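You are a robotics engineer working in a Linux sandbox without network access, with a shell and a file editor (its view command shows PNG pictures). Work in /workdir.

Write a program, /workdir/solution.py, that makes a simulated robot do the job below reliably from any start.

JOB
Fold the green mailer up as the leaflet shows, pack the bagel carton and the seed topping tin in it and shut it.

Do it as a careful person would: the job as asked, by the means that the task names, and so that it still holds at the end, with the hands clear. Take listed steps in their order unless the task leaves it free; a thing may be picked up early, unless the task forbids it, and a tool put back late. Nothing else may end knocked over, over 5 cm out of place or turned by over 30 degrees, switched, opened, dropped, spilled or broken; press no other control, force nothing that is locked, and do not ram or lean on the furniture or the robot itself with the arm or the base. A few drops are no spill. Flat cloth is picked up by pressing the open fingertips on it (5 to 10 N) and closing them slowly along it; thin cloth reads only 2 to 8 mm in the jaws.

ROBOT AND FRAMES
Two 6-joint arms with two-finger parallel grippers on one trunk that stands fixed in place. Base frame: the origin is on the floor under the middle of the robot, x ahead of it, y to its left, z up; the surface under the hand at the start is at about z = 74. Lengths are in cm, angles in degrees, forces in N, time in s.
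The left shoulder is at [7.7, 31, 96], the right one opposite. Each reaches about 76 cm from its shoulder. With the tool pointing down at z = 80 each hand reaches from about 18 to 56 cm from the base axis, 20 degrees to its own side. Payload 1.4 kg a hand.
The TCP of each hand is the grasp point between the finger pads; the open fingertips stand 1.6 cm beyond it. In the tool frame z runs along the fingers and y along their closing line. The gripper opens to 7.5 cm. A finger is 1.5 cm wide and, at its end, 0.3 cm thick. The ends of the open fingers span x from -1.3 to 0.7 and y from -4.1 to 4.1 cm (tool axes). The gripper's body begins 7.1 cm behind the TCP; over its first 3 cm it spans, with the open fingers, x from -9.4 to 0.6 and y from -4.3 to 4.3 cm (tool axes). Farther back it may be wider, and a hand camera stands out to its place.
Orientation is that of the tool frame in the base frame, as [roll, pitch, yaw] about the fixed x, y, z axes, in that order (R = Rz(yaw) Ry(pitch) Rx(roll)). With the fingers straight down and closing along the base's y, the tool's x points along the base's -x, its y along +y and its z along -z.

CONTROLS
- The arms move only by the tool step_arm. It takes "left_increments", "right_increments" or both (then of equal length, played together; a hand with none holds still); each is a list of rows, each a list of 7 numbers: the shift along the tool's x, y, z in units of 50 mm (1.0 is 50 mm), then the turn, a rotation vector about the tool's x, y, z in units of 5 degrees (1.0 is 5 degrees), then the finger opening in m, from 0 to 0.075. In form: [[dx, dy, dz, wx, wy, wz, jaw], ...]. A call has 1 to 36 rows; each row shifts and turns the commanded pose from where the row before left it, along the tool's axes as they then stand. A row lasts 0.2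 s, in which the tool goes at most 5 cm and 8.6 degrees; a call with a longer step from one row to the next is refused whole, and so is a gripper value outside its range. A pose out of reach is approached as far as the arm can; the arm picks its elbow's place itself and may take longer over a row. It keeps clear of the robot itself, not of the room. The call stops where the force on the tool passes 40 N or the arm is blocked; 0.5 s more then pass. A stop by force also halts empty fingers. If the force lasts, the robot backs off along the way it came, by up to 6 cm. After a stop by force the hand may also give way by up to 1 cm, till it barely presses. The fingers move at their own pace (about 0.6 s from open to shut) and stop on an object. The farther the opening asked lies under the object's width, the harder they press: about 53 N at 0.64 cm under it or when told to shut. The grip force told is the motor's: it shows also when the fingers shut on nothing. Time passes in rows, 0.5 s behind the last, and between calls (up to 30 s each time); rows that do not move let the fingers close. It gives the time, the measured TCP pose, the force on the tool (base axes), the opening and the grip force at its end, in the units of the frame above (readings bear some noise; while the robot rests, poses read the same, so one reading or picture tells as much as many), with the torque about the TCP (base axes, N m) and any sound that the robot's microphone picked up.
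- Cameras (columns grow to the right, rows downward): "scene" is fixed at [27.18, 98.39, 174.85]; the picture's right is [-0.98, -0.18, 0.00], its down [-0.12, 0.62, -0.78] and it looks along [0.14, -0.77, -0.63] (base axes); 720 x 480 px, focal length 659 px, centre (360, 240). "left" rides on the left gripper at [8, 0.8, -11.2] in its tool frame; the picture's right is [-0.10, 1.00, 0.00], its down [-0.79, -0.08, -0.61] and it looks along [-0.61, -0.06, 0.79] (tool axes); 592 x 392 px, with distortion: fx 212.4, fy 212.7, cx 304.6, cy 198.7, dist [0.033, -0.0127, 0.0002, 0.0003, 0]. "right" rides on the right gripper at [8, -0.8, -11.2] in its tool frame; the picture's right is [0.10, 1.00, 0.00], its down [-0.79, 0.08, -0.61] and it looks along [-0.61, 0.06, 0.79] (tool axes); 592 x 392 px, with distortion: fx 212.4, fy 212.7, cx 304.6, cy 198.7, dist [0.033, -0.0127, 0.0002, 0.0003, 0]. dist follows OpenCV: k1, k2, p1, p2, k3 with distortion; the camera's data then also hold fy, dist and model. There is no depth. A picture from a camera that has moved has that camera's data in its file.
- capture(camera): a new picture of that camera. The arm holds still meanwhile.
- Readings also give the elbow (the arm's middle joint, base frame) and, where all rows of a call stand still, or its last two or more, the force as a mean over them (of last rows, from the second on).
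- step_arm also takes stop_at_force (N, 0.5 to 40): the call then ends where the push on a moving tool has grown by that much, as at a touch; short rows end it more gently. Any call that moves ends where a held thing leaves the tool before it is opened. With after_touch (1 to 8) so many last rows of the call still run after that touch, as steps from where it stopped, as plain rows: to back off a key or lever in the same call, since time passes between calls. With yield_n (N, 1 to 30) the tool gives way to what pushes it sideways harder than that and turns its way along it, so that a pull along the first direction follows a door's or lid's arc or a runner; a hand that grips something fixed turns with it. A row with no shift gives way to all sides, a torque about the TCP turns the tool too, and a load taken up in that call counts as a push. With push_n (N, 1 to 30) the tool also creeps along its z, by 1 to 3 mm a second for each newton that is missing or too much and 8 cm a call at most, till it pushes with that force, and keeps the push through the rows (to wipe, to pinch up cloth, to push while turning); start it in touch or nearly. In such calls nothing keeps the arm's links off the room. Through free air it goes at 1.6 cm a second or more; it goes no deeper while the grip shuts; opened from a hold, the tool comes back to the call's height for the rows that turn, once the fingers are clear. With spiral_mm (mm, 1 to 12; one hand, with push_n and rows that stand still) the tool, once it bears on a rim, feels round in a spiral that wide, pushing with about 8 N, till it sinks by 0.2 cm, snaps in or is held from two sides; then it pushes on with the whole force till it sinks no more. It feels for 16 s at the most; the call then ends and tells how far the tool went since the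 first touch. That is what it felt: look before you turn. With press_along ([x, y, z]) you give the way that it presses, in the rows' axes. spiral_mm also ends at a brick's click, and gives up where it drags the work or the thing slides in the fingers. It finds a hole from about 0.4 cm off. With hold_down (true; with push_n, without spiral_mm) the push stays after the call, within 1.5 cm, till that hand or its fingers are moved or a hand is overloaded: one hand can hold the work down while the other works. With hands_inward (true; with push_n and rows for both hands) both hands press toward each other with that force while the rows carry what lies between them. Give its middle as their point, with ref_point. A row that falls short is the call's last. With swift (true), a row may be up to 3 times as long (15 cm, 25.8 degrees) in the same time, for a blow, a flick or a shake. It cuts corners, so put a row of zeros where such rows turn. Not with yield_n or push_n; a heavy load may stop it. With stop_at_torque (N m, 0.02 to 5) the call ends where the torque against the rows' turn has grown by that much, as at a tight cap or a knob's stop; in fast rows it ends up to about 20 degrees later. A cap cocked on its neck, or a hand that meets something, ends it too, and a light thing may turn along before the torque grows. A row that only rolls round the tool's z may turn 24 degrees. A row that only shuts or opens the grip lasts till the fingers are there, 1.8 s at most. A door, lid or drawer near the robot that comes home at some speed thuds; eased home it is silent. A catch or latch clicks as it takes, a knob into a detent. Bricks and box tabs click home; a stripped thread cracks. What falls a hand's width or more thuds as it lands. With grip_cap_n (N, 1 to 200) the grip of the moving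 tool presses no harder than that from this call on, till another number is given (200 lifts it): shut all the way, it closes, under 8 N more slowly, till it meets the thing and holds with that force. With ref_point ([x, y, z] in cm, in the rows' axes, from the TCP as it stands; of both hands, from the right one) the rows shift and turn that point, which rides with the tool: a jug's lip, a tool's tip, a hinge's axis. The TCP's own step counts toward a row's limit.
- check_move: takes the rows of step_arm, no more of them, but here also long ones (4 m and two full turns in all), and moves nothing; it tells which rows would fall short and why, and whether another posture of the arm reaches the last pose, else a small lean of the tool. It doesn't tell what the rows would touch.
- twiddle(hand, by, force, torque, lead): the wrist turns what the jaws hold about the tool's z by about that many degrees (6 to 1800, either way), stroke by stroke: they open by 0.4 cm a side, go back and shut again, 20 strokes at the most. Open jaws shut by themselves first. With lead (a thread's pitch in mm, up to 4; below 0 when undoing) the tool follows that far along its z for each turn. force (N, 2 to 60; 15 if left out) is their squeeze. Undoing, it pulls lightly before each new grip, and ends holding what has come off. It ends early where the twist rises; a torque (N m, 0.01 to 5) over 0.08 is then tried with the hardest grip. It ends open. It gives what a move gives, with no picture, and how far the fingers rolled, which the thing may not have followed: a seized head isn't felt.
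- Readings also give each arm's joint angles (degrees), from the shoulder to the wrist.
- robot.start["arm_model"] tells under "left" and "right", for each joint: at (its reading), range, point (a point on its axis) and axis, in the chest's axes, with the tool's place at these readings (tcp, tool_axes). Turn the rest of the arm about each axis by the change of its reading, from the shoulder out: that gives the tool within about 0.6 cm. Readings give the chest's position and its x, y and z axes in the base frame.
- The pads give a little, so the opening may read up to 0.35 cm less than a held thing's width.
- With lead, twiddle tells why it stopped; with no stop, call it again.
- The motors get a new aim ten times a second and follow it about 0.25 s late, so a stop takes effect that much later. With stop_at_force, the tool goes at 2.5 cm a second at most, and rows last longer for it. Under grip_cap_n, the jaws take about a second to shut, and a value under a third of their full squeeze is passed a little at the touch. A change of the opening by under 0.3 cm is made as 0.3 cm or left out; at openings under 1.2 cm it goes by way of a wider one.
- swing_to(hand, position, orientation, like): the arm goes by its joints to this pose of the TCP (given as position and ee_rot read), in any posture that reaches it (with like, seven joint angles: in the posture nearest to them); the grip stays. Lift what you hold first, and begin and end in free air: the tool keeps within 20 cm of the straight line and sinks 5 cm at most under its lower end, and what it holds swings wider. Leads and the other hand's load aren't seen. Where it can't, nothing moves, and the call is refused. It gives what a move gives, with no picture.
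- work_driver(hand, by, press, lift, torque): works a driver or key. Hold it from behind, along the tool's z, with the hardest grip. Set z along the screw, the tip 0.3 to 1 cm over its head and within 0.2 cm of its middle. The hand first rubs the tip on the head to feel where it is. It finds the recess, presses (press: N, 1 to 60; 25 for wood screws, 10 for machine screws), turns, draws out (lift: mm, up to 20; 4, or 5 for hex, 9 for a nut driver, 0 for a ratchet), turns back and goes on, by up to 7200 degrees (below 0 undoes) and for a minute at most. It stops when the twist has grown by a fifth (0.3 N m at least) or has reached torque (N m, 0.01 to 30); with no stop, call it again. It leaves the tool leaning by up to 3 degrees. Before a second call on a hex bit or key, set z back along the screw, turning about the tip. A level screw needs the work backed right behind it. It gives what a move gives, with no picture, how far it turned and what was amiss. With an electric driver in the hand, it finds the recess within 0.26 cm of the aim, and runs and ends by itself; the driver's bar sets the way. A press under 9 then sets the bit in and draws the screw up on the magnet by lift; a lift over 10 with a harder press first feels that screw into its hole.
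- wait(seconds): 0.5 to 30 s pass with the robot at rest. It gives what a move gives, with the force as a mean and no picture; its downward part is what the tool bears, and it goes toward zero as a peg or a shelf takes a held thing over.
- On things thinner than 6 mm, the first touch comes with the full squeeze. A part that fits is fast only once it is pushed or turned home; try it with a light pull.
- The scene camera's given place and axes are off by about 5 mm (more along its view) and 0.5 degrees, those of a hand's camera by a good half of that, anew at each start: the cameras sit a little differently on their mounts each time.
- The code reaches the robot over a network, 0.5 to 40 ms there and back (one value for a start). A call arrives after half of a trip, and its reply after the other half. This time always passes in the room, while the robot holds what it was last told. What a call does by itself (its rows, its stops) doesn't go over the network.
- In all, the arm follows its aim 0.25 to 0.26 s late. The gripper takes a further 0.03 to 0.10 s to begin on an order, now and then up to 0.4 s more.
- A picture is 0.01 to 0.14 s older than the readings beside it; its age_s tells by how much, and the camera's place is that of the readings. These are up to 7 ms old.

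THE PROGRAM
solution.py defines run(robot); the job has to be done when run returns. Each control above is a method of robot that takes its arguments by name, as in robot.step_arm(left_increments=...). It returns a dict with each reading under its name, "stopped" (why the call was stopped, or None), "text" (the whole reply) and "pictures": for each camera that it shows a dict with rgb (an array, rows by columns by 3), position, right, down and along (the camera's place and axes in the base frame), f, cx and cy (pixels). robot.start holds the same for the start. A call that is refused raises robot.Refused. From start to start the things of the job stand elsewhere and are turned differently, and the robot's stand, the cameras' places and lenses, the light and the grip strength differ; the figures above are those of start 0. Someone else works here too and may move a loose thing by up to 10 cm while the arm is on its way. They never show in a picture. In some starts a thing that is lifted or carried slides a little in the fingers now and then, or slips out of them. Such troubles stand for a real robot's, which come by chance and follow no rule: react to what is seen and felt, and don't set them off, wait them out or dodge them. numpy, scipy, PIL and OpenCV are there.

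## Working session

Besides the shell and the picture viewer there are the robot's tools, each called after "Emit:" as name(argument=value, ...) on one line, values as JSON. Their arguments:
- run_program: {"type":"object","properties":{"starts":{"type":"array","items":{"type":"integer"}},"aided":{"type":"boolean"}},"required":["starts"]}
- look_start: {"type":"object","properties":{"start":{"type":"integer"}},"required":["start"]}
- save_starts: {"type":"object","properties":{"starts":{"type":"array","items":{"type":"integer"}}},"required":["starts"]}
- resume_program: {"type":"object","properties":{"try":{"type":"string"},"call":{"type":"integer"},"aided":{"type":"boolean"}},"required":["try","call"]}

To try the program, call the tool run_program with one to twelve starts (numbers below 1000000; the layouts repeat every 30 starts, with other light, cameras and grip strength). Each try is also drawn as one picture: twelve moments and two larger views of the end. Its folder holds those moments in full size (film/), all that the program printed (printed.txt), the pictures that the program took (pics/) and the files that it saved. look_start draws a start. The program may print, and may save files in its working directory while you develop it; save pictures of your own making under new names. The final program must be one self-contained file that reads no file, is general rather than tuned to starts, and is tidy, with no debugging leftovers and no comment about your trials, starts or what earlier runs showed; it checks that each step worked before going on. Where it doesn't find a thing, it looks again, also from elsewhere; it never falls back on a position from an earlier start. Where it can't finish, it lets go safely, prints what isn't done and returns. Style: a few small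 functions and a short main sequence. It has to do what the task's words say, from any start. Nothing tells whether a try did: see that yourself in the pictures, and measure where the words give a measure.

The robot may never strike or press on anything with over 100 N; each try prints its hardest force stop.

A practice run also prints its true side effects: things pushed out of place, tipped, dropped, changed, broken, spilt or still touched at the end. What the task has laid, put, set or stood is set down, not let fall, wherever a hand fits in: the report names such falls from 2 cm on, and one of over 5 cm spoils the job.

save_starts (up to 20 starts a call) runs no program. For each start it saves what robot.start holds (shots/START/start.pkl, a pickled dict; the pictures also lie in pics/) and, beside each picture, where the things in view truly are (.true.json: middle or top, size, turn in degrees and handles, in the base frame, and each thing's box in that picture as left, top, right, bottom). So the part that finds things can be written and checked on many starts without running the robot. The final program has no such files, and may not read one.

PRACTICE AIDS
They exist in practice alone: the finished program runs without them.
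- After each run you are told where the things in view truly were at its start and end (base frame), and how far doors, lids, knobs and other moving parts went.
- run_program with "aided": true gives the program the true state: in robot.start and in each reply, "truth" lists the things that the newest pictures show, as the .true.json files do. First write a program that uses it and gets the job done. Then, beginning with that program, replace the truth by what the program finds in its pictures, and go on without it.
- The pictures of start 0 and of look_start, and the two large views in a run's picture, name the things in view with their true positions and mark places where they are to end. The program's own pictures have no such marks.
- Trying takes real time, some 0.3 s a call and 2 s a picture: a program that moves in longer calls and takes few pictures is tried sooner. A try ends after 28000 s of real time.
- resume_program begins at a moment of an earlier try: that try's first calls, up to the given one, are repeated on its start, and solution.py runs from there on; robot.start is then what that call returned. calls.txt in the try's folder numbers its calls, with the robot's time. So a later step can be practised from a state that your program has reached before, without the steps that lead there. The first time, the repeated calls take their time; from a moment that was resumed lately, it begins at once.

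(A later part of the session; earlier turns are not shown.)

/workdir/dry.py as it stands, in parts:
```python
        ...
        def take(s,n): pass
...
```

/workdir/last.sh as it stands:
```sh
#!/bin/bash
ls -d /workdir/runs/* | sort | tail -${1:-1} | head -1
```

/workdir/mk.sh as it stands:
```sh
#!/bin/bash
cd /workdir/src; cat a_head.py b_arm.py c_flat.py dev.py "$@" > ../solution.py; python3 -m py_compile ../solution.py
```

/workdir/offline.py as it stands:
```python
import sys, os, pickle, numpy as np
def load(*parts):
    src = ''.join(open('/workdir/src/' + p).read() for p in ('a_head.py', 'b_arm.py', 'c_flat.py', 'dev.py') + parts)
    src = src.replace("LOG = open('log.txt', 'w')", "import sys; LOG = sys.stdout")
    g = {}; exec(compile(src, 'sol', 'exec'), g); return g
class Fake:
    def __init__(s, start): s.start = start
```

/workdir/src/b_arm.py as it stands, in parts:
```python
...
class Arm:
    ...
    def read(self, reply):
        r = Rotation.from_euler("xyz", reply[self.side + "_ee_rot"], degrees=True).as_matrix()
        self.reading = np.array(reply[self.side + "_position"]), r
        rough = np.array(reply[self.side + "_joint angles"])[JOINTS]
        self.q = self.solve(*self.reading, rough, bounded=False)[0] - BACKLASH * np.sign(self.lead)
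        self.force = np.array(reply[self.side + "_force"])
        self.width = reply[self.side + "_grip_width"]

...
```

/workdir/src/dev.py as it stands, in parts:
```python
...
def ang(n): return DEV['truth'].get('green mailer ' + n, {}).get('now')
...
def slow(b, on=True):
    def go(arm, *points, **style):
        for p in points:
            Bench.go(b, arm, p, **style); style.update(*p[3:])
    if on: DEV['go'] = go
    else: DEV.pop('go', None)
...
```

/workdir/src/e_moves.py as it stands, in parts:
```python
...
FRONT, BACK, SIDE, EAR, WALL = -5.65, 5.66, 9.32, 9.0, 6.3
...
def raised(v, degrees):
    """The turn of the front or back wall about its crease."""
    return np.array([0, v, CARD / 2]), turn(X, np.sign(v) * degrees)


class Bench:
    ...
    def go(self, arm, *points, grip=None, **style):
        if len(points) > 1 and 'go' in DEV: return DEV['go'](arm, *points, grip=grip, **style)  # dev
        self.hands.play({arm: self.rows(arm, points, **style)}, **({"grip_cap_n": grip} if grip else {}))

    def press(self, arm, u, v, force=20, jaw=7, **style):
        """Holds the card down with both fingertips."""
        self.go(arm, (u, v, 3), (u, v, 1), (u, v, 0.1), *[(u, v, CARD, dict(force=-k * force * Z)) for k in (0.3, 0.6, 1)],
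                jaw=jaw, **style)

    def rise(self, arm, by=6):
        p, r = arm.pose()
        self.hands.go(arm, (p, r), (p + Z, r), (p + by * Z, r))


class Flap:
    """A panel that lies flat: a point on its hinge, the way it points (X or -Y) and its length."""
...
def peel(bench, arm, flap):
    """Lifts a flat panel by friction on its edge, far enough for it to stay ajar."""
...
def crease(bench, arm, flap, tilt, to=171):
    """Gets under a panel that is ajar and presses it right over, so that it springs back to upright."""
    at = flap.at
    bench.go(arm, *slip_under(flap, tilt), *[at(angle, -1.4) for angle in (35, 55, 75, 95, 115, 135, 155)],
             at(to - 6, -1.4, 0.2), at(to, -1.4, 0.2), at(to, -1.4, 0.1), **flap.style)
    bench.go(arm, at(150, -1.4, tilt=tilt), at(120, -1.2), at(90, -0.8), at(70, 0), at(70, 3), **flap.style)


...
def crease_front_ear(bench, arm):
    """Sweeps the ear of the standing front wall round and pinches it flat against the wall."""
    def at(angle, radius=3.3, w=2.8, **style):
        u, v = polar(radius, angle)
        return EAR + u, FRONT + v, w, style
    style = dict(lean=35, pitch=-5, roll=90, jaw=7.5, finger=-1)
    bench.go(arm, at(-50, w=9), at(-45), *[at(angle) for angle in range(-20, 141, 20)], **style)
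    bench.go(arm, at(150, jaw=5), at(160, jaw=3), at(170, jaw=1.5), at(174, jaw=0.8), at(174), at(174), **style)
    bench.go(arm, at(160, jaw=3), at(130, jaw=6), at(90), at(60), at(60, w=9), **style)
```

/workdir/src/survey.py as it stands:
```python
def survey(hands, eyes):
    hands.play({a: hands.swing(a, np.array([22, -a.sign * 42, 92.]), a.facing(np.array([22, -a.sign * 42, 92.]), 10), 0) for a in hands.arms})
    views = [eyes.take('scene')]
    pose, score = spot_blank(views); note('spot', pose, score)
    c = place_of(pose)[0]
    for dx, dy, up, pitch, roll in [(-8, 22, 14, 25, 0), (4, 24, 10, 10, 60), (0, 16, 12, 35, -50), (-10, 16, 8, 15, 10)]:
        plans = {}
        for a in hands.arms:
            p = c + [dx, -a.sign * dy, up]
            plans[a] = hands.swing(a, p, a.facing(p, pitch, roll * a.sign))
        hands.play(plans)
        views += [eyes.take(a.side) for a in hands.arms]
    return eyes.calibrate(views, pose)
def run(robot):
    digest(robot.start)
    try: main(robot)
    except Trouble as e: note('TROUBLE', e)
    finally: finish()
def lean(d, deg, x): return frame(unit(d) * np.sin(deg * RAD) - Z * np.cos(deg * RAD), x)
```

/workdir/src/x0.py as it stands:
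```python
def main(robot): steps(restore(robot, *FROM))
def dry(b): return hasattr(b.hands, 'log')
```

```bash
cd /workdir && cat >> src/e_moves.py <<'EOF'


def start_front_wall(bench, by=45):
    """Holds the front wall down and lifts the rest by the standing back ear, which leaves the wall ajar."""
    left, right = bench.hands.arms
    bench.press(left, 3, -8.2, 16, jaw=5, pitch=10)
    grasp, style = (EAR, 8.2, 2.2), dict(pitch=36, jaw=4.5)
    bench.go(right, (EAR, 6, 9), (EAR, 7.5, 5), grasp, (*grasp, dict(jaw=0)), grasp, grasp, grip=15, **style)
    lifts = [(*grasp, dict(fold=raised(FRONT, -a), force=f * Z)) for a, f in ((5, 1), (15, 2), (30, 2), (by, 2), (by, 2), (30, 0), (15, 0), (4, 0), (0, 0))]
    bench.go(right, *lifts[:5], **dict(style, jaw=0))
    bench.go(right, *lifts[5:], (*grasp, dict(jaw=4.5)), grasp, (EAR, 6, 9), **dict(style, jaw=0))
EOF
cat > src/x1.py <<'EOF'
FROM = '018_start1', 'front'
def steps(b):
    hands = b.hands; L, R = hands.arms
    b.go(L, (5.5, 6, 2), (4, 3, 3), lean=30, roll=90, jaw=7); b.press(L, 4, 3, 18, lean=30, roll=90)
    ear = Flap(EAR, 8.7, X, 4.95, pitch=10)
    b.go(R, (16, 8, 10), lean=10, pitch=10, jaw=7, finger=-1)
    if not dry(b): b.eyes.take('right')
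    for _ in range(4):
        peel(b, R, ear)
        if dry(b) or ang('right back ear') > 8: break
    crease(b, R, ear, 32)
    b.go(R, (14, 6, 10), lean=10, pitch=20)
    b.rise(L)
    start_front_wall(b)
    b.rise(L)
    if not dry(b): b.eyes.take('right'); b.eyes.take('scene')
EOF
python3 dry.py e_moves.py,x0.py,x1.py 41,0,-90 | cut -c1-170; python3 dry.py e_moves.py,x0.py,x1.py 36,0,-90 | cut -c1-170; ./mk.sh e_moves.py survey.py x0.py x1.py
```

```text
10 rows L(-4.0 3.0 3.0)(29 43 93 29 64 -58) | guard 18.6 body/body phys 18.0 low 5.8 lim 44 trunk 18 lid -6.2
 6 rows L(-4.0 3.0 0.3)(29 46 94 24 64 -58) | guard 18.6 body/body phys 18.0 low 3.9 lim 57 trunk 24 lid -3.2
 5 rows R(12.6 8.0 10.6)(18 43 72 52 84 19) | guard 7.1 body/fing phys 7.9 low 14.2 lim 34 trunk 18 lid -10.7
10 rows R(10.5 8.7 0.6)(20 54 75 37 84 21) | guard 7.0 body/fing phys 5.5 low 4.2 lim 40 trunk 27 lid -11.4
 9 rows R(11.5 8.7 3.8)(21 52 71 45 89 21) | guard 4.2 j5b/j5 phys 1.5 low 4.4 lim 28 trunk 27 lid -11.4
20 rows R(5.5 8.7 0.7)(18 54 83 21 64 26) | guard 5.2 body/fing phys 5.2 low 3.4 lim 47 trunk 27 lid -11.4
 5 rows R(11.7 8.7 7.5)(11 44 84 34 61 18) | guard 5.0 body/fing phys 5.7 low 4.8 lim 52 trunk 27 lid -11.4
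 4 rows R(14.0 6.0 10.0)(18 29 97 31 87 20) | guard 7.3 body/fing phys 11.3 low 11.4 lim 53 trunk 23 lid -9.9
 4 rows L(-4.0 3.0 6.3)(29 39 91 35 64 -58) | guard 8.2 body/fing phys 10.6 low 4.1 lim 51 trunk 27 lid -3.2
19 rows L(-3.0 -8.2 0.3)(44 39 104 29 97 44) | guard 8.3 body/fing phys 8.2 low 4.6 lim 52 trunk 9 lid -2.1
 9 rows R(9.0 8.2 2.2)(30 39 105 3 107 25) | guard 1.3 j5b/mot phys 1.8 low 5.1 lim 61 trunk 22 lid -6.5
10 rows R(9.0 2.7 11.4)(46 31 148 -76 135 9) | guard -0.5 j5b/j5 phys 0.1 low 2.9 lim 7 trunk 2 lid -5.3
13 rows R(9.0 6.0 9.0)(32 28 106 14 108 27) | guard -0.5 j5b/j5 phys 0.1 low 3.1 lim 22 trunk 4 lid -6.5
 4 rows L(-3.0 -8.2 6.3)(44 32 101 40 97 44) | guard 0.4 j5b/mot phys 1.8 low 4.9 lim 46 trunk 10 lid 5.5
10 rows L(-4.0 3.0 3.0)(32 35 107 21 65 -54) | guard 18.6 body/body phys 18.0 low 5.8 lim 46 trunk 13 lid -6.2
 6 rows L(-4.0 3.0 0.3)(32 38 108 16 65 -54) | guard 18.6 body/body phys 18.0 low 3.9 lim 61 trunk 20 lid -3.2
 5 rows R(12.6 8.0 10.6)(20 32 90 45 84 21) | guard 7.1 body/fing phys 7.9 low 14.2 lim 41 trunk 13 lid -10.7
10 rows R(10.5 8.7 0.6)(22 45 93 28 85 24) | guard 7.0 body/fing phys 5.5 low 4.2 lim 47 trunk 22 lid -11.4
 9 rows R(11.5 8.7 3.8)(23 42 90 37 89 23) | guard 4.0 j5b/j5 phys 1.5 low 4.4 lim 38 trunk 22 lid -11.4
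20 rows R(5.5 8.7 0.7)(20 46 100 12 64 28) | guard 5.2 body/fing phys 5.2 low 3.4 lim 55 trunk 22 lid -11.4
 5 rows R(11.7 8.7 7.5)(12 35 101 26 62 19) | guard 5.0 body/fing phys 5.7 low 4.8 lim 58 trunk 22 lid -11.4
 4 rows R(14.0 6.0 10.0)(21 20 111 27 88 23) | guard 7.3 body/fing phys 11.3 low 11.4 lim 59 trunk 18 lid -9.9
 4 rows L(-4.0 3.0 6.3)(32 31 105 27 65 -54) | guard 8.2 body/fing phys 10.6 low 4.1 lim 59 trunk 22 lid -3.2
19 rows L(-3.0 -8.2 0.3)(50 34 114 25 98 49) | guard 8.3 body/fing phys 8.1 low 4.6 lim 55 trunk 4 lid -2.1
 9 rows R(9.0 8.2 2.2)(34 33 117 -1 109 29) | guard 1.2 j5b/mot phys 1.8 low 5.1 lim 55 trunk 17 lid -6.5
10 rows R(9.0 2.7 11.4)(54 28 156 -78 143 12) | guard -1.0 j5b/j5 phys -0.2 low 2.9 lim 6 trunk -2 lid -5.3
13 rows R(9.0 6.0 9.0)(36 20 117 12 110 30) | guard -1.0 j5b/j5 phys -0.2 low 3.1 lim 20 trunk -0 lid -6.5
 4 rows L(-3.0 -8.2 6.3)(50 25 110 37 98 49) | guard 0.2 j5b/mot phys 1.7 low 4.9 lim 49 trunk 5 lid 5.5
```

```bash
cd /workdir && python3 - <<'EOF'
s=open('src/e_moves.py').read()
i=s.index('def start_front_wall')
s=s[:i]+'''def start_front_wall(bench, by=45):
    """Holds the front wall down and lifts the rest by the standing back ear, which leaves the wall ajar."""
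    left, right = bench.hands.arms
    bench.press(left, 5, -8.6, 16, jaw=3, lean=20, roll=90)
    grasp = EAR, 8.2, 2.2
    bench.go(right, (EAR, 8, 9), grasp, (*grasp, dict(jaw=0)), grasp, grasp, grip=12, pitch=8, jaw=4.5)
    lifts = [(*grasp, dict(fold=raised(FRONT, -a), pitch=8 - a / 3, force=f * Z))
             for a, f in ((5, 1), (15, 2), (30, 2), (by, 2), (by, 2), (30, 0), (15, 0), (4, 0), (0, 0))]
    bench.go(right, *lifts[:5])
    bench.go(right, *lifts[5:], (*grasp, dict(jaw=4.5)), grasp, (EAR, 8, 9))
'''
open('src/e_moves.py','w').write(s)
EOF
sed -i 's/b.go(L, (5.5, 6, 2), (4, 3, 3), lean=30, roll=90, jaw=7); b.press(L, 4, 3, 18, lean=30, roll=90)/b.go(L, (5.5, 6, 2), (5, 2, 3), lean=30, roll=90, jaw=7); b.press(L, 5, 2, 18, lean=30, roll=90)/' src/x1.py
python3 dry.py e_moves.py,x0.py,x1.py 41,0,-90 | cut -c1-170 | tail -12; python3 dry.py e_moves.py,x0.py,x1.py 36,0,-90 | cut -c1-170 | tail -5; ./mk.sh e_moves.py survey.py x0.py x1.py
```

```text
 5 rows R(12.6 8.0 10.6)(18 43 72 52 84 19) | guard 8.3 body/fing phys 8.9 low 14.2 lim 34 trunk 18 lid -10.7
10 rows R(10.5 8.7 0.6)(20 54 75 37 84 21) | guard 8.2 body/fing phys 6.5 low 4.2 lim 40 trunk 27 lid -11.4
 9 rows R(11.5 8.7 3.8)(21 52 71 45 89 21) | guard 5.6 j5b/j5 phys 2.5 low 4.4 lim 28 trunk 27 lid -11.4
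20 rows R(5.5 8.7 0.7)(18 54 83 21 64 26) | guard 6.1 body/fing phys 6.2 low 3.4 lim 47 trunk 27 lid -11.4
 5 rows R(11.7 8.7 7.5)(11 44 84 34 61 18) | guard 6.0 body/fing phys 6.6 low 4.8 lim 52 trunk 27 lid -11.4
 4 rows R(14.0 6.0 10.0)(18 29 97 31 87 20) | guard 8.5 body/fing phys 12.3 low 11.4 lim 53 trunk 23 lid -9.9
 4 rows L(-5.0 2.0 6.3)(28 36 95 33 64 -58) | guard 9.2 body/fing phys 11.4 low 4.1 lim 53 trunk 26 lid -2.2
 8 rows L(-5.0 -8.6 0.3)(41 32 118 16 75 -47) | guard 10.2 body/fing phys 10.9 low 4.3 lim 52 trunk 15 lid 2.5
 8 rows R(9.0 8.2 2.2)(25 59 61 52 93 25) | guard 8.4 body/cam phys 5.8 low 6.8 lim 22 trunk 24 lid -11.2
 7 rows R(9.0 2.7 11.4)(35 19 114 14 111 29) | guard 5.4 j5b/body phys 4.4 low 7.9 lim 39 trunk 18 lid -10.5
11 rows R(9.0 8.0 9.0)(25 54 54 64 93 25) | guard 6.6 j5b/body phys 5.1 low 6.8 lim 22 trunk 20 lid -11.2
 4 rows L(-5.0 -8.6 6.3)(41 23 115 29 75 -47) | guard 8.6 body/cam phys 6.1 low 4.6 lim 55 trunk 16 lid 9.6
 8 rows L(-5.0 -8.6 0.3)(47 26 129 10 76 -41) | guard 10.2 body/fing phys 10.9 low 4.3 lim 42 trunk 10 lid 2.5
 8 rows R(9.0 8.2 2.2)(28 48 82 43 94 27) | guard 8.4 j5b/cam phys 5.8 low 6.8 lim 32 trunk 19 lid -11.2
 7 rows R(9.0 2.7 11.4)(40 12 123 14 113 34) | guard 5.3 j5b/body phys 4.2 low 7.9 lim 47 trunk 13 lid -10.5
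11 rows R(9.0 8.0 9.0)(28 42 76 54 94 28) | guard 6.6 j5b/body phys 4.9 low 6.8 lim 32 trunk 15 lid -11.2
 4 rows L(-5.0 -8.6 6.3)(47 16 124 24 76 -41) | guard 8.4 j5b/cam phys 6.1 low 4.6 lim 44 trunk 11 lid 9.6
```

Emit:
resume_program(try="018_start1", call=28, aided=true)

```text
start 1: the program ran to its end; ended at 83 s after 19 calls; force stops 0; side effects: none; picture: runs/032_start1/film.png
truly, at the start (base frame, cm): green mailer middle [37.5, -7.0, 74.1], turned -91.0 degrees; bagel carton middle [49.2, 28.5, 75.1], turned 33.0 degrees; green mailer inside top [37.9, -7.0, 74.3], turned -91.0 degrees; seed topping tin middle [47.7, -26.5, 74.8], turned -11.0 degrees; green mailer right inner wall middle [37.3, -26.4, 74.1], turned to 0.0 degrees (shut 90.0, open 0.0); green mailer right wall top middle [37.3, -23.0, 74.1], turned to 0.0 degrees (shut 90.0, open 0.0); green mailer right front ear middle [28.7, -18.4, 74.1], turned to -0.0 degrees (shut 90.0, open 0.0); green mailer left inner wall middle [37.7, 12.4, 74.1], turned to 0.0 degrees (shut 90.0, open 0.0); green mailer right outer wall middle [37.3, -19.5, 74.1], turned to -0.0 degrees (shut 90.0, open 0.0); green mailer left wall top middle [37.7, 9.0, 74.1], turned to 0.0 degrees (shut 90.0, open 0.0); green mailer right back ear middle [46.0, -18.6, 74.1], turned to 0.0 degrees (shut 90.0, open 0.0)
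truly, at the end (base frame, cm): green mailer middle [38.0, -1.9, 74.2], turned -91.0 degrees; bagel carton middle [49.2, 28.5, 75.1], turned 33.0 degrees; green mailer inside top [38.4, -1.9, 74.3], turned -91.0 degrees; seed topping tin middle [47.7, -26.5, 74.8], turned -11.0 degrees; green mailer right back ear middle [46.5, -11.2, 76.7], turned to 86.2 degrees (shut 90.0, open 0.0); green mailer left front ear middle [29.7, 9.9, 74.8], turned to 0.3 degrees (shut 90.0, open 0.0); green mailer front wall middle [29.3, -1.6, 74.8], turned to 12.5 degrees (shut 90.0, open 0.0); green mailer left outer wall middle [38.3, 10.6, 74.2], turned to 0.7 degrees (shut 90.0, open 0.0); green mailer right outer wall middle [37.7, -14.4, 74.2], turned to 0.7 degrees (shut 90.0, open 0.0); green mailer back wall middle [46.8, -2.1, 74.2], turned to -0.4 degrees (shut 90.0, open 0.0); green mailer right lid wing middle [55.2, -12.8, 74.2], turned to 0.0 degrees (shut 90.0, open 0.0); green mailer right wall top middle [37.6, -17.8, 74.2], turned to 0.0 degrees (shut 90.0, open 0.0); green mailer left wall top middle [38.4, 14.1, 74.2], turned to -0.0 degrees (shut 90.0, open 0.0); green mailer lid middle [55.5, -2.3, 74.2], turned to 0.3 degrees (shut 90.0, open 0.0); green mailer right inner wall middle [37.5, -21.3, 74.3], turned to -0.0 degrees (shut 90.0, open 0.0); green mailer left inner wall middle [38.5, 17.5, 74.3], turned to -0.0 degrees (shut 90.0, open 0.0)
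truly, parts that move: green mailer right inner wall turns from 90 (shut) to 0 (open) degrees: 0 at the start, 0 to 0 on the way, -0 at the end; green mailer right wall top turns from 90 (shut) to 0 (open) degrees: 0 at the start, 0 to 0 on the way, 0 at the end; green mailer right front ear turns from 90 (shut) to 0 (open) degrees: -0 at the start, -0 to -0 on the way, 0 at the end; green mailer left inner wall turns from 90 (shut) to 0 (open) degrees: 0 at the start, 0 to 0 on the way, -0 at the end; green mailer right outer wall turns from 90 (shut) to 0 (open) degrees: -0 at the start, -0 to 0.8 on the way, 0.7 at the end; green mailer left wall top turns from 90 (shut) to 0 (open) degrees: 0 at the start, 0 to 0 on the way, -0 at the end; green mailer right back ear turns from 90 (shut) to 0 (open) degrees: 0 at the start, 0 to 168.9 on the way, 86.2 at the end; green mailer left back ear turns from 90 (shut) to 0 (open) degrees: 0 at the start, 0 to 0 on the way, 0 at the end
```

```bash
cd /workdir && cat $(./last.sh)/log.txt | cut -c1-200
```

```text
29  L(-5.1 1.8 2.6) e(-0.0 -0.2 -0.4) F(2 7 -2) j7.0 M(38.3 -1.9 -91)  
30  L(-5.3 1.7 0.2) e(-0.3 -0.3 -0.1) F(4 4 16) j7.0   
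31  R(12.6 7.9 10.6) e(0.0 -0.0 0.0) F(1 -7 -1) j7.0   
33  R(10.4 8.5 0.6) e(-0.1 -0.2 0.0) F(6 -6 2) j7.0   
34  R(11.7 8.7 3.5) e(0.1 0.0 -0.3) F(-2 4 0) j7.0 M(38.3 -1.8 -91) rbe=8  
35  R(10.2 8.5 0.6) e(-0.3 -0.2 -0.0) F(7 -7 3) j7.0   
36  R(11.6 8.7 3.6) e(0.1 0.0 -0.2) F(-4 6 -2) j7.0 rbe=16  
37  R(5.7 8.9 0.9) e(0.2 0.2 0.2) F(3 -5 3) j0.0 M(38.3 -1.8 -90) rbe=169  
38  R(11.7 8.6 7.2) e(-0.0 -0.1 -0.2) F(-1 -4 -1) j0.0 rbe=86  
39  R(13.8 6.2 9.9) e(-0.2 0.2 -0.1) F(-1 6 -1) j0.0   
40  L(-5.3 1.8 6.2) e(0.0 0.1 0.1) F(1 -0 -3) j7.0   
41  L(-5.2 -8.7 0.4) e(-0.2 -0.1 0.1) F(2 4 13) j3.0   
42  R(8.8 8.2 2.3) e(-0.2 -0.0 0.1) F(-0 -1 1) j0.3 M(38.3 -1.8 -91) rbe=89  
43  R(8.9 2.9 11.2) e(-0.1 0.3 -0.1) F(-2 5 -5) j0.3 M(36.7 -1.8 -91 tilt44) bw=-6 fw=43  
44  R(9.0 8.0 8.8) e(-0.0 0.0 -0.2) F(2 2 -4) j4.5 M(38.2 -1.8 -91 tilt4) fw=4 rbe=86  
45  L(-5.4 -8.8 6.4) e(-0.1 -0.1 0.0) F(1 0 -4) j3.0 M(38.0 -1.9 -91) fw=12  
```

```bash
cd /workdir && python3 - <<'EOF'
s=open('src/e_moves.py').read()
s=s.replace("def start_front_wall(bench, by=45):","def start_front_wall(bench, by=62):").replace("pitch=8 - a / 3","pitch=8 - a / 2").replace("(30, 2), (by, 2), (by, 2), (30, 0)","(35, 2), (by, 2), (by, 2), (35, 0)")
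s+='''

def crease_front_wall(bench):
    """Pushes the front wall, which is ajar, up and right over, so that it springs back to upright."""
    left, right = bench.hands.arms
    bench.press(left, 2, 6.4, 22, lean=30, roll=90)
    front = Flap(3.5, FRONT, -Y, 6.05, lean=8, pitch=27)
    at = front.at
    bench.go(right, at(30, 3), at(15, 1.5), at(6, 0.4), at(18, 0, -1.3),
             *[at(angle, 0, -1.3, lift=lift, push=0.5) for angle, lift in ((25, 1), (35, 2), (45, 3), (60, 3), (75, 3))],
             *[at(angle, -1.2, lift=3, lean=angle / 9) for angle in (90, 110, 130, 150)],
             at(163, -1.2, 0.2), at(170, -1.2, 0.2), at(172, -1.2, 0.1), at(172, -1.2, 0.1), **front.style)
    bench.go(right, at(150, -1.2, lean=17), at(120, -1.2), at(90, -0.8), at(70, 0), at(70, 3), **front.style)
'''
open('src/e_moves.py','w').write(s)
EOF
cat > src/x1.py <<'EOF'
FROM = '032_start1', 40
def steps(b):
    hands = b.hands; L, R = hands.arms
    start_front_wall(b)
    b.rise(L)
    b.go(R, (12, -4, 11), (7, -10, 10), lean=8, pitch=20, roll=45)
    crease_front_wall(b)
    slow(b)
    crease_front_ear(b, R)
    if not dry(b): b.eyes.take('right'); b.eyes.take('scene')
EOF
python3 dry.py e_moves.py,x0.py,x1.py 38.3,-2,-91 | cut -c1-170 ; ./mk.sh e_moves.py survey.py x0.py x1.py
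```

```text
14 rows L(-5.0 -8.6 0.3)(46 31 120 14 76 -43) | guard 15.5 j5b/body phys 15.4 low 4.3 lim 45 trunk 12 lid 3.8
10 rows R(9.0 8.2 2.2)(24 50 78 44 93 25) | guard 8.4 j5b/cam phys 5.8 low 6.8 lim 30 trunk 14 lid -11.2
 7 rows R(9.0 -1.0 13.3)(40 4 127 17 114 34) | guard 4.2 j5b/body phys 4.1 low 7.9 lim 44 trunk 11 lid -10.6
10 rows R(9.0 8.0 9.0)(24 45 72 56 93 25) | guard 5.3 j5b/body phys 4.2 low 6.8 lim 30 trunk 15 lid -11.2
 4 rows L(-5.0 -8.6 6.3)(46 22 116 27 76 -43) | guard 8.4 j5b/cam phys 6.1 low 4.6 lim 53 trunk 14 lid 9.6
 9 rows R(7.0 -10.0 10.0)(49 6 128 27 100 5) | guard 0.7 j45/j5 phys 0.3 low 13.8 lim 36 trunk 8 lid -9.2
 9 rows L(-2.0 6.4 0.3)(33 51 84 28 65 -54) | guard 2.1 j4/j5 phys 0.2 low 3.9 lim 52 trunk 17 lid -6.6
23 rows R(3.5 -0.9 0.8)(47 31 128 -9 99 -41) | guard 3.9 body/body phys 1.5 low 3.9 lim 38 trunk 1 lid 6.2
 5 rows R(3.5 -8.7 8.5)(58 9 135 8 105 -30) | guard 4.3 body/body phys 2.2 low 5.6 lim 37 trunk 4 lid 6.8
 6 rows R(11.3 -11.9 9.3)(25 -1 139 29 56 -62) | guard 9.7 j4/body phys 6.4 low 10.7 lim 31 trunk 5 lid 10.8
 2 rows R(11.5 -11.7 3.1)(25 12 145 12 56 -63) | guard 12.8 body/body phys 7.8 low 6.0 lim 28 trunk 3 lid 10.6
 1 rows R(12.3 -10.5 3.1)(22 13 143 14 56 -66) | guard 12.2 body/body phys 7.4 low 6.0 lim 30 trunk 5 lid 9.4
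 1 rows R(12.5 -9.4 3.1)(20 15 140 16 56 -68) | guard 11.5 body/body phys 6.9 low 6.0 lim 33 trunk 6 lid 8.2
 1 rows R(12.3 -8.3 3.1)(20 17 137 17 55 -68) | guard 10.6 body/body phys 6.2 low 6.0 lim 36 trunk 7 lid 7.1
 1 rows R(11.7 -7.3 3.1)(20 19 134 18 56 -68) | guard 9.5 body/body phys 5.4 low 6.0 lim 39 trunk 9 lid 6.1
 1 rows R(10.8 -6.5 3.1)(21 20 132 18 56 -66) | guard 8.4 body/body phys 4.4 low 6.0 lim 41 trunk 10 lid 5.4
 1 rows R(9.8 -6.1 3.1)(23 21 131 17 56 -64) | guard 7.3 body/body phys 3.3 low 6.0 lim 42 trunk 11 lid 5.0
 1 rows R(8.6 -6.1 3.1)(25 22 130 16 56 -62) | guard 6.5 body/body phys 2.4 low 6.0 lim 43 trunk 11 lid 5.0
 1 rows R(7.5 -6.5 3.1)(27 22 130 15 57 -60) | guard 6.3 body/body phys 1.7 low 6.0 lim 43 trunk 11 lid 5.4
 1 rows R(6.7 -7.3 3.1)(29 21 131 13 57 -57) | guard 6.6 body/body phys 1.9 low 6.0 lim 42 trunk 11 lid 6.1
 1 rows R(6.3 -6.5 3.0)(29 23 129 14 57 -57) | guard 5.7 body/body phys 2.2 low 5.9 lim 44 trunk 12 lid 6.6
 1 rows R(6.0 -6.0 2.9)(29 24 127 14 57 -57) | guard 5.1 body/body phys 2.6 low 5.9 lim 46 trunk 12 lid 6.1
 1 rows R(5.8 -5.8 2.9)(29 25 127 14 57 -57) | guard 4.9 body/body phys 2.9 low 5.8 lim 46 trunk 13 lid 6.0
 1 rows R(5.7 -5.7 2.8)(29 25 126 14 57 -57) | guard 4.8 body/body phys 2.8 low 5.8 lim 47 trunk 13 lid 5.8
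 1 rows R(5.7 -5.7 2.8)(29 25 126 14 57 -57) | guard 4.8 body/body phys 2.8 low 5.8 lim 47 trunk 13 lid 5.8
 1 rows R(5.7 -5.7 2.8)(29 25 126 14 57 -57) | guard 4.8 body/body phys 2.8 low 5.8 lim 47 trunk 13 lid 5.8
 1 rows R(6.0 -6.0 2.9)(29 24 127 14 57 -57) | guard 5.1 body/body phys 2.6 low 5.9 lim 46 trunk 12 lid 6.1
 1 rows R(7.0 -6.1 3.0)(28 23 128 15 57 -59) | guard 5.6 body/body phys 1.7 low 6.0 lim 45 trunk 12 lid 5.7
 1 rows R(9.2 -5.3 3.0)(23 23 128 18 56 -64) | guard 6.3 body/body phys 2.8 low 6.0 lim 45 trunk 12 lid 4.9
 1 rows R(10.8 -5.8 3.0)(21 22 130 19 56 -67) | guard 7.9 body/body phys 4.4 low 6.0 lim 43 trunk 11 lid 5.4
 2 rows R(10.8 -5.8 9.2)(21 12 125 34 56 -67) | guard 8.7 body/body phys 5.5 low 9.1 lim 45 trunk 12 lid 5.4
```

```bash
cd /workdir && python3 - <<'EOF'
s=open('src/e_moves.py').read()
s=s.replace("""    bench.press(left, 2, 6.4, 22, lean=30, roll=90)
    front = Flap(3.5, FRONT, -Y, 6.05, lean=8, pitch=27)
    at = front.at
    bench.go(right, at(30, 3), at(15, 1.5)""","""    bench.go(right, (17, 2, 10), lean=10, pitch=10, roll=20)
    bench.rise(left, 5)
    bench.press(left, 2, 6.4, 22, lean=30, roll=90)
    front = Flap(3.5, FRONT, -Y, 6.05, lean=8, pitch=27)
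    at = front.at
    bench.go(right, (14, -10, 9, dict(pitch=10)), at(30, 3, tilt=27), at(15, 1.5)""")
open('src/e_moves.py','w').write(s)
EOF
cat > src/x1.py <<'EOF'
FROM = '032_start1', 40
def steps(b):
    hands = b.hands; L, R = hands.arms
    start_front_wall(b)
    crease_front_wall(b)
    slow(b)
    crease_front_ear(b, R)
    if not dry(b): b.eyes.take('right'); b.eyes.take('scene')
EOF
python3 dry.py e_moves.py,x0.py,x1.py 38.3,-2,-91 | cut -c1-170 | head -10; ./mk.sh e_moves.py survey.py x0.py x1.py
```

```text
14 rows L(-5.0 -8.6 0.3)(46 31 120 14 76 -43) | guard 15.5 j5b/body phys 15.4 low 4.3 lim 45 trunk 12 lid 3.8
10 rows R(9.0 8.2 2.2)(24 50 78 44 93 25) | guard 8.4 j5b/cam phys 5.8 low 6.8 lim 30 trunk 14 lid -11.2
 7 rows R(9.0 -1.0 13.3)(40 4 127 17 114 34) | guard 4.2 j5b/body phys 4.1 low 7.9 lim 44 trunk 11 lid -10.6
10 rows R(9.0 8.0 9.0)(24 45 72 56 93 25) | guard 5.3 j5b/body phys 4.2 low 6.8 lim 30 trunk 15 lid -11.2
 3 rows R(17.0 2.0 10.0)(15 22 107 39 83 -3) | guard 11.2 body/fing phys 10.4 low 13.8 lim 38 trunk 19 lid -9.0
 3 rows L(-5.0 -8.6 5.3)(46 23 117 25 76 -43) | guard 12.4 body/fing phys 13.8 low 4.6 lim 53 trunk 14 lid 9.6
 9 rows L(-2.0 6.4 0.3)(33 51 84 28 65 -54) | guard 11.0 body/body phys 11.0 low 3.9 lim 52 trunk 17 lid -6.6
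30 rows R(3.5 -0.9 0.8)(47 31 128 -9 99 -41) | guard 3.9 body/body phys 1.5 low 3.9 lim 35 trunk 1 lid -2.6
 5 rows R(3.5 -8.7 8.5)(58 9 135 8 105 -30) | guard 4.3 body/body phys 2.2 low 5.6 lim 37 trunk 4 lid 6.8
 6 rows R(11.3 -11.9 9.3)(25 -1 139 29 56 -62) | guard 9.7 j4/body phys 6.4 low 10.7 lim 31 trunk 5 lid 10.8
```

Emit:
resume_program(try="032_start1", call=40, aided=true)

```text
start 1: the program ran to its end; ended at 113 s after 33 calls; force stops 0; side effects: post box is still touched; picture: runs/033_start1/film.png
truly, at the start (base frame, cm): green mailer middle [37.5, -7.0, 74.1], turned -91.0 degrees; bagel carton middle [49.2, 28.5, 75.1], turned 33.0 degrees; green mailer inside top [37.9, -7.0, 74.3], turned -91.0 degrees; seed topping tin middle [47.7, -26.5, 74.8], turned -11.0 degrees; green mailer right inner wall middle [37.3, -26.4, 74.1], turned to 0.0 degrees (shut 90.0, open 0.0); green mailer right wall top middle [37.3, -23.0, 74.1], turned to 0.0 degrees (shut 90.0, open 0.0); green mailer right front ear middle [28.7, -18.4, 74.1], turned to -0.0 degrees (shut 90.0, open 0.0); green mailer left inner wall middle [37.7, 12.4, 74.1], turned to 0.0 degrees (shut 90.0, open 0.0); green mailer right outer wall middle [37.3, -19.5, 74.1], turned to -0.0 degrees (shut 90.0, open 0.0); green mailer left wall top middle [37.7, 9.0, 74.1], turned to 0.0 degrees (shut 90.0, open 0.0); green mailer right back ear middle [46.0, -18.6, 74.1], turned to 0.0 degrees (shut 90.0, open 0.0)
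truly, at the end (base frame, cm): green mailer middle [41.6, -1.2, 74.1], turned -76.0 degrees; bagel carton middle [49.2, 28.5, 75.1], turned 33.0 degrees; green mailer inside top [42.0, -1.1, 74.3], turned -76.0 degrees; seed topping tin middle [47.7, -26.5, 74.8], turned -11.0 degrees; green mailer back wall middle [50.1, 1.0, 74.2], turned to 0.0 degrees (shut 90.0, open 0.0); green mailer left back ear middle [47.2, 12.1, 74.2], turned to 0.2 degrees (shut 90.0, open 0.0); green mailer right front ear middle [36.1, -14.4, 75.1], turned to 0.0 degrees (shut 90.0, open 0.0); green mailer left outer wall middle [38.5, 11.0, 74.2], turned to 0.1 degrees (shut 90.0, open 0.0); green mailer right back ear middle [52.2, -7.9, 76.7], turned to 86.0 degrees (shut 90.0, open 0.0); green mailer lid middle [58.5, 3.1, 74.2], turned to -0.0 degrees (shut 90.0, open 0.0); green mailer front wall middle [33.2, -3.2, 75.2], turned to 19.3 degrees (shut 90.0, open 0.0); green mailer left wall top middle [37.7, 14.4, 74.2], turned to -0.0 degrees (shut 90.0, open 0.0); green mailer left lid wing middle [56.0, 13.3, 74.2], turned to 0.0 degrees (shut 90.0, open 0.0); green mailer right outer wall middle [44.6, -13.3, 74.2], turned to 0.1 degrees (shut 90.0, open 0.0); green mailer left front ear middle [30.5, 7.9, 75.2], turned to 0.4 degrees (shut 90.0, open 0.0); green mailer right wall top middle [45.4, -16.7, 74.2], turned to 0.0 degrees (shut 90.0, open 0.0)
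truly, parts that move: green mailer right inner wall turns from 90 (shut) to 0 (open) degrees: 0 at the start, 0 to 0 on the way, 0 at the end; green mailer right wall top turns from 90 (shut) to 0 (open) degrees: 0 at the start, 0 to 0 on the way, 0 at the end; green mailer right front ear turns from 90 (shut) to 0 (open) degrees: -0 at the start, -0 to -0 on the way, 0 at the end; green mailer left inner wall turns from 90 (shut) to 0 (open) degrees: 0 at the start, 0 to 0 on the way, -0 at the end; green mailer right outer wall turns from 90 (shut) to 0 (open) degrees: -0 at the start, -0 to 0.6 on the way, 0.1 at the end; green mailer left wall top turns from 90 (shut) to 0 (open) degrees: 0 at the start, 0 to 0 on the way, -0 at the end; green mailer right back ear turns from 90 (shut) to 0 (open) degrees: 0 at the start, 0 to 168.9 on the way, 86 at the end; green mailer left back ear turns from 90 (shut) to 0 (open) degrees: 0 at the start, 0 to 0.2 on the way, 0.2 at the end
```

```bash
cd /workdir && cat $(./last.sh)/log.txt | cut -c1-200
```

```text
41  L(-5.3 -8.7 0.4) e(-0.3 -0.0 0.1) F(2 2 13) j3.0   
42  R(8.8 8.3 2.6) e(-0.2 0.1 0.4) F(-1 -2 2) j0.3 rbe=89  
43  R(8.9 -0.4 13.3) e(-0.1 0.5 -0.0) F(0 3 -5) j0.3 M(35.6 -1.8 -91 tilt57) bw=-8 fw=57 rbe=90  
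44  R(9.0 8.0 8.8) e(-0.0 0.0 -0.2) F(-2 5 -2) j4.5 M(38.2 -1.9 -91 tilt3) bw=-2 fw=3 rbe=86  
45  R(17.0 2.0 9.9) e(-0.0 -0.0 -0.1) F(-4 7 -0) j2.7   
46  L(-5.4 -8.6 5.3) e(-0.1 0.1 -0.1) F(1 3 -3) j3.0 M(38.1 -1.8 -91) fw=12  
47  L(-2.4 5.8 0.0) e(-0.4 -0.6 -0.3) F(1 0 18) j7.0   
48  R(5.5 -7.3 0.1) e(2.0 -6.4 -0.7) F(6 -23 27) j0.0 M(41.6 -1.2 -76) fw=14  
49  R(3.7 -8.8 8.4) e(0.2 -0.1 -0.1) F(1 1 -5) j0.0 fw=19  
50  R(11.3 -12.0 9.1) e(0.0 -0.0 -0.1) F(-0 -7 -0) j7.5   
51  R(11.7 -11.8 3.1) e(0.2 -0.1 0.0) F(-1 0 3) j7.5   
52  R(12.4 -10.5 3.2) e(0.1 0.0 0.1) F(-0 -4 1) j7.5   
53  R(12.6 -9.3 3.1) e(0.1 0.1 0.1) F(0 -4 1) j7.5   
54  R(12.3 -8.2 3.1) e(0.1 0.1 -0.0) F(-2 -5 1) j7.5   
55  R(11.7 -7.3 3.1) e(0.0 0.0 0.1) F(2 -3 -0) j7.5   
56  R(10.9 -6.6 3.1) e(0.1 -0.0 -0.0) F(3 -5 1) j7.5   
57  R(9.8 -6.0 3.1) e(0.0 0.2 0.0) F(3 -4 2) j7.5   
58  R(8.5 -5.9 3.1) e(-0.1 0.3 0.0) F(2 -1 1) j7.5   
59  R(7.7 -6.7 3.0) e(0.1 -0.2 -0.1) F(-1 5 -2) j7.5   
60  R(6.6 -7.4 3.0) e(-0.0 -0.1 -0.1) F(0 4 -2) j7.5   
61  R(6.3 -6.7 2.9) e(-0.0 -0.2 -0.1) F(2 -2 -0) j5.7   
62  R(5.9 -6.1 2.9) e(-0.0 -0.1 -0.0) F(1 -6 2) j4.8   
63  R(5.8 -5.8 2.8) e(-0.0 0.0 -0.0) F(1 -4 2) j3.6   
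64  R(5.8 -5.8 2.8) e(0.0 -0.1 -0.1) F(1 -1 -0) j2.4   
65  R(5.8 -5.8 2.7) e(0.1 -0.1 -0.1) F(0 1 -1) j1.2   
66  R(5.9 -5.8 2.7) e(0.1 -0.1 -0.1) F(0 -1 -3) j0.8   
67  R(6.0 -6.1 2.8) e(0.0 -0.0 -0.1) F(-2 3 -1) j3.0   
68  R(7.1 -6.5 2.8) e(0.1 -0.3 -0.2) F(-0 -1 -1) j6.0   
69  R(9.2 -5.4 3.0) e(0.0 -0.1 -0.0) F(-1 -3 -2) j6.0   
70  R(10.8 -5.9 3.0) e(0.0 -0.1 -0.0) F(-2 3 -3) j6.0   
71  R(11.0 -5.8 9.3) e(0.2 0.0 0.0) F(-0 -0 -4) j6.0   
```

```bash
cd /workdir && python3 - <<'EOF'
s=open('src/e_moves.py').read()
s=s.replace("""    bench.go(right, *lifts[:5])
    bench.go(right, *lifts[5:],""","""    bench.go(right, *lifts[:6])
    bench.go(left, (5, -8.6, 0.5), (5, -10, 2), (5, -13, 6), jaw=3, lean=20, roll=90)
    bench.go(right, *lifts[6:],""").replace("(35, 0), (15, 0)","(28, 0), (15, 0)").replace("    bench.rise(left, 5)\n    bench.press(left, 2, 6.4","    bench.press(left, 2, 6.4")
open('src/e_moves.py','w').write(s)
EOF
cat > src/x1.py <<'EOF'
FROM = '032_start1', 40
def steps(b):
    hands = b.hands; L, R = hands.arms
    start_front_wall(b)
    slow(b)
    crease_front_wall(b)
    if not dry(b): b.eyes.take('right'); b.eyes.take('scene')
EOF
python3 dry.py e_moves.py,x0.py,x1.py 36,0,-90 | cut -c1-170 | head -10; ./mk.sh e_moves.py survey.py x0.py x1.py
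```

```text
14 rows L(-5.0 -8.6 0.3)(47 26 129 10 76 -41) | guard 15.4 j5b/body phys 15.4 low 4.3 lim 42 trunk 10 lid 3.8
10 rows R(9.0 8.2 2.2)(28 48 82 43 94 27) | guard 8.4 j5b/cam phys 5.8 low 6.8 lim 32 trunk 13 lid -11.2
10 rows R(9.0 5.6 8.5)(33 27 103 30 102 31) | guard 4.1 j5b/body phys 4.0 low 7.9 lim 46 trunk 10 lid -10.6
 4 rows L(-5.0 -13.0 6.0)(54 11 132 20 78 -35) | guard 7.4 j5b/cam phys 5.4 low 4.7 lim 41 trunk 7 lid 9.6
 7 rows R(9.0 8.0 9.0)(28 42 76 54 94 28) | guard 9.2 body/cam phys 6.1 low 6.8 lim 32 trunk 20 lid -11.2
 3 rows R(17.0 2.0 10.0)(19 19 111 37 84 0) | guard 13.4 body/cam phys 10.7 low 13.8 lim 39 trunk 17 lid -9.0
 5 rows L(-2.0 6.4 3.0)(32 42 95 26 65 -54) | guard 10.9 body/fing phys 10.9 low 6.8 lim 46 trunk 11 lid -6.6
 1 rows L(-2.0 6.4 1.0)(32 44 96 23 65 -54) | guard 11.2 body/fing phys 12.0 low 4.8 lim 61 trunk 26 lid -6.6
 1 rows L(-2.0 6.4 0.1)(32 45 96 21 65 -54) | guard 11.0 body/fing phys 12.1 low 3.9 lim 61 trunk 26 lid -6.6
 1 rows L(-2.0 6.4 0.3)(32 45 96 22 65 -54) | guard 11.1 body/fing phys 12.1 low 4.1 lim 62 trunk 25 lid -6.6
```

Emit:
resume_program(try="032_start1", call=40, aided=true)

```text
start 1: the program ran to its end; ended at 109 s after 37 calls; force stops 0; side effects: post box is still touched; post box back is still touched; picture: runs/034_start1/film.png
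truly, at the start (base frame, cm): green mailer middle [37.5, -7.0, 74.1], turned -91.0 degrees; bagel carton middle [49.2, 28.5, 75.1], turned 33.0 degrees; green mailer inside top [37.9, -7.0, 74.3], turned -91.0 degrees; seed topping tin middle [47.7, -26.5, 74.8], turned -11.0 degrees; green mailer right inner wall middle [37.3, -26.4, 74.1], turned to 0.0 degrees (shut 90.0, open 0.0); green mailer right wall top middle [37.3, -23.0, 74.1], turned to 0.0 degrees (shut 90.0, open 0.0); green mailer right front ear middle [28.7, -18.4, 74.1], turned to -0.0 degrees (shut 90.0, open 0.0); green mailer left inner wall middle [37.7, 12.4, 74.1], turned to 0.0 degrees (shut 90.0, open 0.0); green mailer right outer wall middle [37.3, -19.5, 74.1], turned to -0.0 degrees (shut 90.0, open 0.0); green mailer left wall top middle [37.7, 9.0, 74.1], turned to 0.0 degrees (shut 90.0, open 0.0); green mailer right back ear middle [46.0, -18.6, 74.1], turned to 0.0 degrees (shut 90.0, open 0.0)
truly, at the end (base frame, cm): green mailer middle [38.3, -1.9, 74.1], turned -91.0 degrees; bagel carton middle [49.2, 28.5, 75.1], turned 33.0 degrees; green mailer inside top [38.7, -1.9, 74.3], turned -91.0 degrees; seed topping tin middle [47.7, -26.5, 74.8], turned -11.0 degrees; green mailer back wall middle [47.2, -2.0, 74.1], turned to -0.0 degrees (shut 90.0, open 0.0); green mailer front wall middle [32.4, -1.8, 77.3], turned to 84.5 degrees (shut 90.0, open 0.0); green mailer left back ear middle [47.1, 9.5, 74.2], turned to 0.0 degrees (shut 90.0, open 0.0); green mailer right front ear middle [30.9, -12.9, 77.0], turned to -33.0 degrees (shut 90.0, open 0.0); green mailer lid middle [55.8, -2.1, 74.2], turned to 0.1 degrees (shut 90.0, open 0.0); green mailer left outer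 wall middle [38.5, 10.6, 74.2], turned to 0.0 degrees (shut 90.0, open 0.0); green mailer right back ear middle [46.9, -11.1, 76.6], turned to 86.2 degrees (shut 90.0, open 0.0); green mailer left lid wing middle [55.9, 8.4, 74.2], turned to 0.0 degrees (shut 90.0, open 0.0); green mailer left wall top middle [38.5, 14.1, 74.2], turned to -0.0 degrees (shut 90.0, open 0.0); green mailer left front ear middle [31.2, 9.3, 77.0], turned to -33.0 degrees (shut 90.0, open 0.0); green mailer right outer wall middle [38.2, -14.4, 74.1], turned to -0.0 degrees (shut 90.0, open 0.0); green mailer right lid wing middle [55.7, -12.6, 74.2], turned to 0.0 degrees (shut 90.0, open 0.0)
truly, parts that move: green mailer right inner wall turns from 90 (shut) to 0 (open) degrees: 0 at the start, 0 to 0 on the way, 0 at the end; green mailer right wall top turns from 90 (shut) to 0 (open) degrees: 0 at the start, 0 to 0 on the way, 0 at the end; green mailer right front ear turns from 90 (shut) to 0 (open) degrees: -0 at the start, -70.5 to -0 on the way, -33 at the end; green mailer left inner wall turns from 90 (shut) to 0 (open) degrees: 0 at the start, 0 to 0 on the way, -0 at the end; green mailer right outer wall turns from 90 (shut) to 0 (open) degrees: -0 at the start, -0 to 0.1 on the way, -0 at the end; green mailer left wall top turns from 90 (shut) to 0 (open) degrees: 0 at the start, 0 to 0 on the way, -0 at the end; green mailer right back ear turns from 90 (shut) to 0 (open) degrees: 0 at the start, 0 to 89.6 on the way, 86.2 at the end; green mailer left outer wall turns from 90 (shut) to 0 (open) degrees: 0 at the start, 0 to 0.8 on the way, 0 at the end
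```

```bash
cd /workdir && cat $(./last.sh)/log.txt | cut -c1-200
```

```text
41  L(-5.3 -8.7 0.4) e(-0.3 -0.0 0.1) F(2 2 13) j3.0   
42  R(8.8 8.3 2.6) e(-0.2 0.1 0.4) F(-1 -2 2) j0.3 rbe=89  
43  R(9.0 5.2 8.3) e(-0.0 -0.4 -0.2) F(3 -7 -0) j0.3 M(37.7 -1.9 -91 tilt24) bw=6 fw=24 rbe=90  
44  L(-5.1 -13.0 5.8) e(-0.1 0.0 -0.2) F(3 4 -3) j3.0 bw=5  
45  R(8.9 7.9 9.1) e(-0.1 -0.1 0.1) F(2 -2 -2) j4.5 M(38.3 -1.9 -91) rbe=86  
46  R(16.7 1.9 9.9) e(-0.3 -0.1 -0.1) F(0 -1 -1) j2.4   
47  L(-2.0 6.2 3.2) e(-0.0 -0.2 0.2) F(-1 -3 2) j7.0   
48  L(-2.0 6.3 1.2) e(-0.0 -0.1 0.2) F(-1 -4 2) j7.0   
49  L(-2.0 6.3 0.5) e(-0.0 -0.1 0.4) F(-0 1 4) j7.0   
50  L(-2.1 6.2 0.4) e(-0.1 -0.2 0.1) F(-1 -4 9) j7.0   
51  L(-2.2 6.1 0.2) e(-0.2 -0.3 -0.1) F(-2 -7 14) j7.0   
52  L(-2.4 5.9 -0.0) e(-0.3 -0.5 -0.3) F(2 -0 21) j7.0   
53  R(13.9 -9.8 8.9) e(-0.1 0.2 -0.1) F(-3 5 -2) j0.0   
54  R(3.3 -13.3 4.4) e(-0.2 0.2 -0.1) F(5 -1 2) j0.0   
55  R(3.5 -12.9 1.9) e(-0.0 0.0 -0.1) F(-0 -0 2) j0.0   
56  R(3.5 -11.9 0.6) e(0.0 0.1 -0.1) F(3 -4 1) j0.0   
57  R(3.4 -11.3 0.6) e(-0.1 0.1 0.1) F(3 -2 3) j0.0   
58  R(3.4 -10.9 1.2) e(-0.1 0.2 -0.0) F(2 -3 -2) j0.0 fw=28  
59  R(3.4 -10.3 2.3) e(-0.1 0.3 0.2) F(-1 -2 -6) j0.0 fw=38  
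60  R(3.4 -9.7 3.1) e(-0.1 0.3 0.1) F(1 -4 -4) j0.0 fw=47  
61  R(3.4 -8.8 3.8) e(-0.1 -0.1 -0.1) F(1 -4 -4) j0.0 fw=57  
62  R(3.5 -7.5 4.4) e(-0.0 -0.2 -0.1) F(-1 -5 -6) j0.0 fw=71  
63  R(3.5 -6.2 4.5) e(-0.1 -0.6 -0.3) F(-1 -5 -3) j0.0 fw=85  
64  R(3.5 -4.4 4.4) e(-0.0 -0.5 -0.2) F(3 -8 4) j0.0 fw=107  
65  R(3.5 -2.9 3.6) e(0.0 -0.4 -0.1) F(-3 -4 3) j0.0 fw=130  
66  R(3.6 -2.3 2.9) e(0.1 -0.9 0.5) F(0 -7 12) j0.0 fw=141 lfe=-10 rfe=-10  
67  R(3.5 -2.1 2.7) e(-0.0 -1.1 1.1) F(1 -11 13) j0.0 fw=145 lfe=-22 rfe=-22  
68  R(3.5 -1.9 2.4) e(-0.0 -1.1 1.4) F(4 -12 18) j0.0 fw=149 lfe=-34 rfe=-34  
69  R(3.5 -1.7 2.0) e(-0.0 -0.9 1.2) F(1 -7 15) j0.0 fw=155 lfe=-56 rfe=-56  
70  R(3.5 -1.6 1.8) e(0.0 -0.8 1.0) F(-0 -8 14) j0.0 fw=159 lfe=-70 rfe=-70  
71  R(3.5 -2.0 2.5) e(0.0 -0.5 0.1) F(-5 1 0) j0.0 fw=150 lfe=-48 rfe=-48  
72  R(3.6 -3.5 4.1) e(0.1 -0.3 -0.1) F(-3 3 -2) j0.0 fw=122 lfe=-33 rfe=-33  
73  R(3.6 -5.6 5.1) e(0.1 0.0 -0.1) F(-3 3 -2) j0.0 fw=93  
74  R(3.5 -7.7 5.5) e(0.0 0.0 -0.1) F(-3 3 -2) j0.0 fw=85  
75  R(3.4 -8.6 8.4) e(-0.1 0.2 -0.1) F(-2 2 -4) j0.0 fw=84  
```

```bash
cd /workdir && python3 - <<'EOF'
s=open('src/e_moves.py').read()
s=s.replace("""    style = dict(lean=35, pitch=-5, roll=90, jaw=7.5, finger=-1)
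    bench.go(arm, at(-50, w=9), at(-45), *[at(angle) for angle in range(-20, 141, 20)], **style)""",
"""    style = dict(lean=35, pitch=-5, roll=90, jaw=7, finger=-1)
    bench.go(arm, at(-75, 4, 9, jaw=0), at(-75, 4), at(-60), at(-40), at(-20, jaw=2), at(0, jaw=4), at(20, jaw=7),
             *[at(angle) for angle in range(40, 141, 20)], **style)""")
open('src/e_moves.py','w').write(s)
EOF
cat > src/x1.py <<'EOF'
FROM = '034_start1', 75
def steps(b):
    hands = b.hands; L, R = hands.arms
    if dry(b): b.press(L, 2, 6.4, 22, lean=30, roll=90); b.go(R, (3.5, -8.7, 8.5), lean=8, pitch=27, roll=90)
    slow(b)
    crease_front_ear(b, R)
    if not dry(b): b.eyes.take('right'); b.eyes.take('scene')
EOF
python3 dry.py e_moves.py,x0.py,x1.py 36,0,-90 | cut -c1-170 | head -8; ./mk.sh e_moves.py survey.py x0.py x1.py
```

```text
14 rows L(-2.0 6.4 0.3)(32 45 96 22 65 -54) | guard 17.2 body/body phys 16.4 low 3.9 lim 46 trunk 13 lid -6.6
 9 rows R(3.5 -8.7 8.5)(66 16 125 20 111 -26) | guard 8.0 j4/body phys 7.9 low 11.8 lim 43 trunk 3 lid 5.4
 6 rows R(10.0 -9.5 9.0)(31 3 137 25 58 -56) | guard 8.8 j4/body phys 9.4 low 11.9 lim 36 trunk 4 lid 9.6
 2 rows R(10.0 -9.5 2.8)(31 15 142 8 58 -56) | guard 10.1 body/body phys 7.5 low 5.7 lim 31 trunk 5 lid 9.6
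 1 rows R(10.7 -8.5 2.8)(29 16 140 10 57 -59) | guard 9.6 body/body phys 7.3 low 5.7 lim 33 trunk 6 lid 8.6
 1 rows R(11.5 -7.8 2.8)(26 16 139 12 56 -62) | guard 9.7 body/body phys 7.6 low 5.7 lim 34 trunk 6 lid 7.9
 1 rows R(12.2 -7.8 2.9)(25 16 140 13 56 -63) | guard 10.2 body/body phys 7.4 low 5.8 lim 33 trunk 6 lid 7.9
 1 rows R(12.4 -7.6 2.9)(24 16 139 14 56 -64) | guard 10.3 body/body phys 6.9 low 5.9 lim 34 trunk 6 lid 7.8
```

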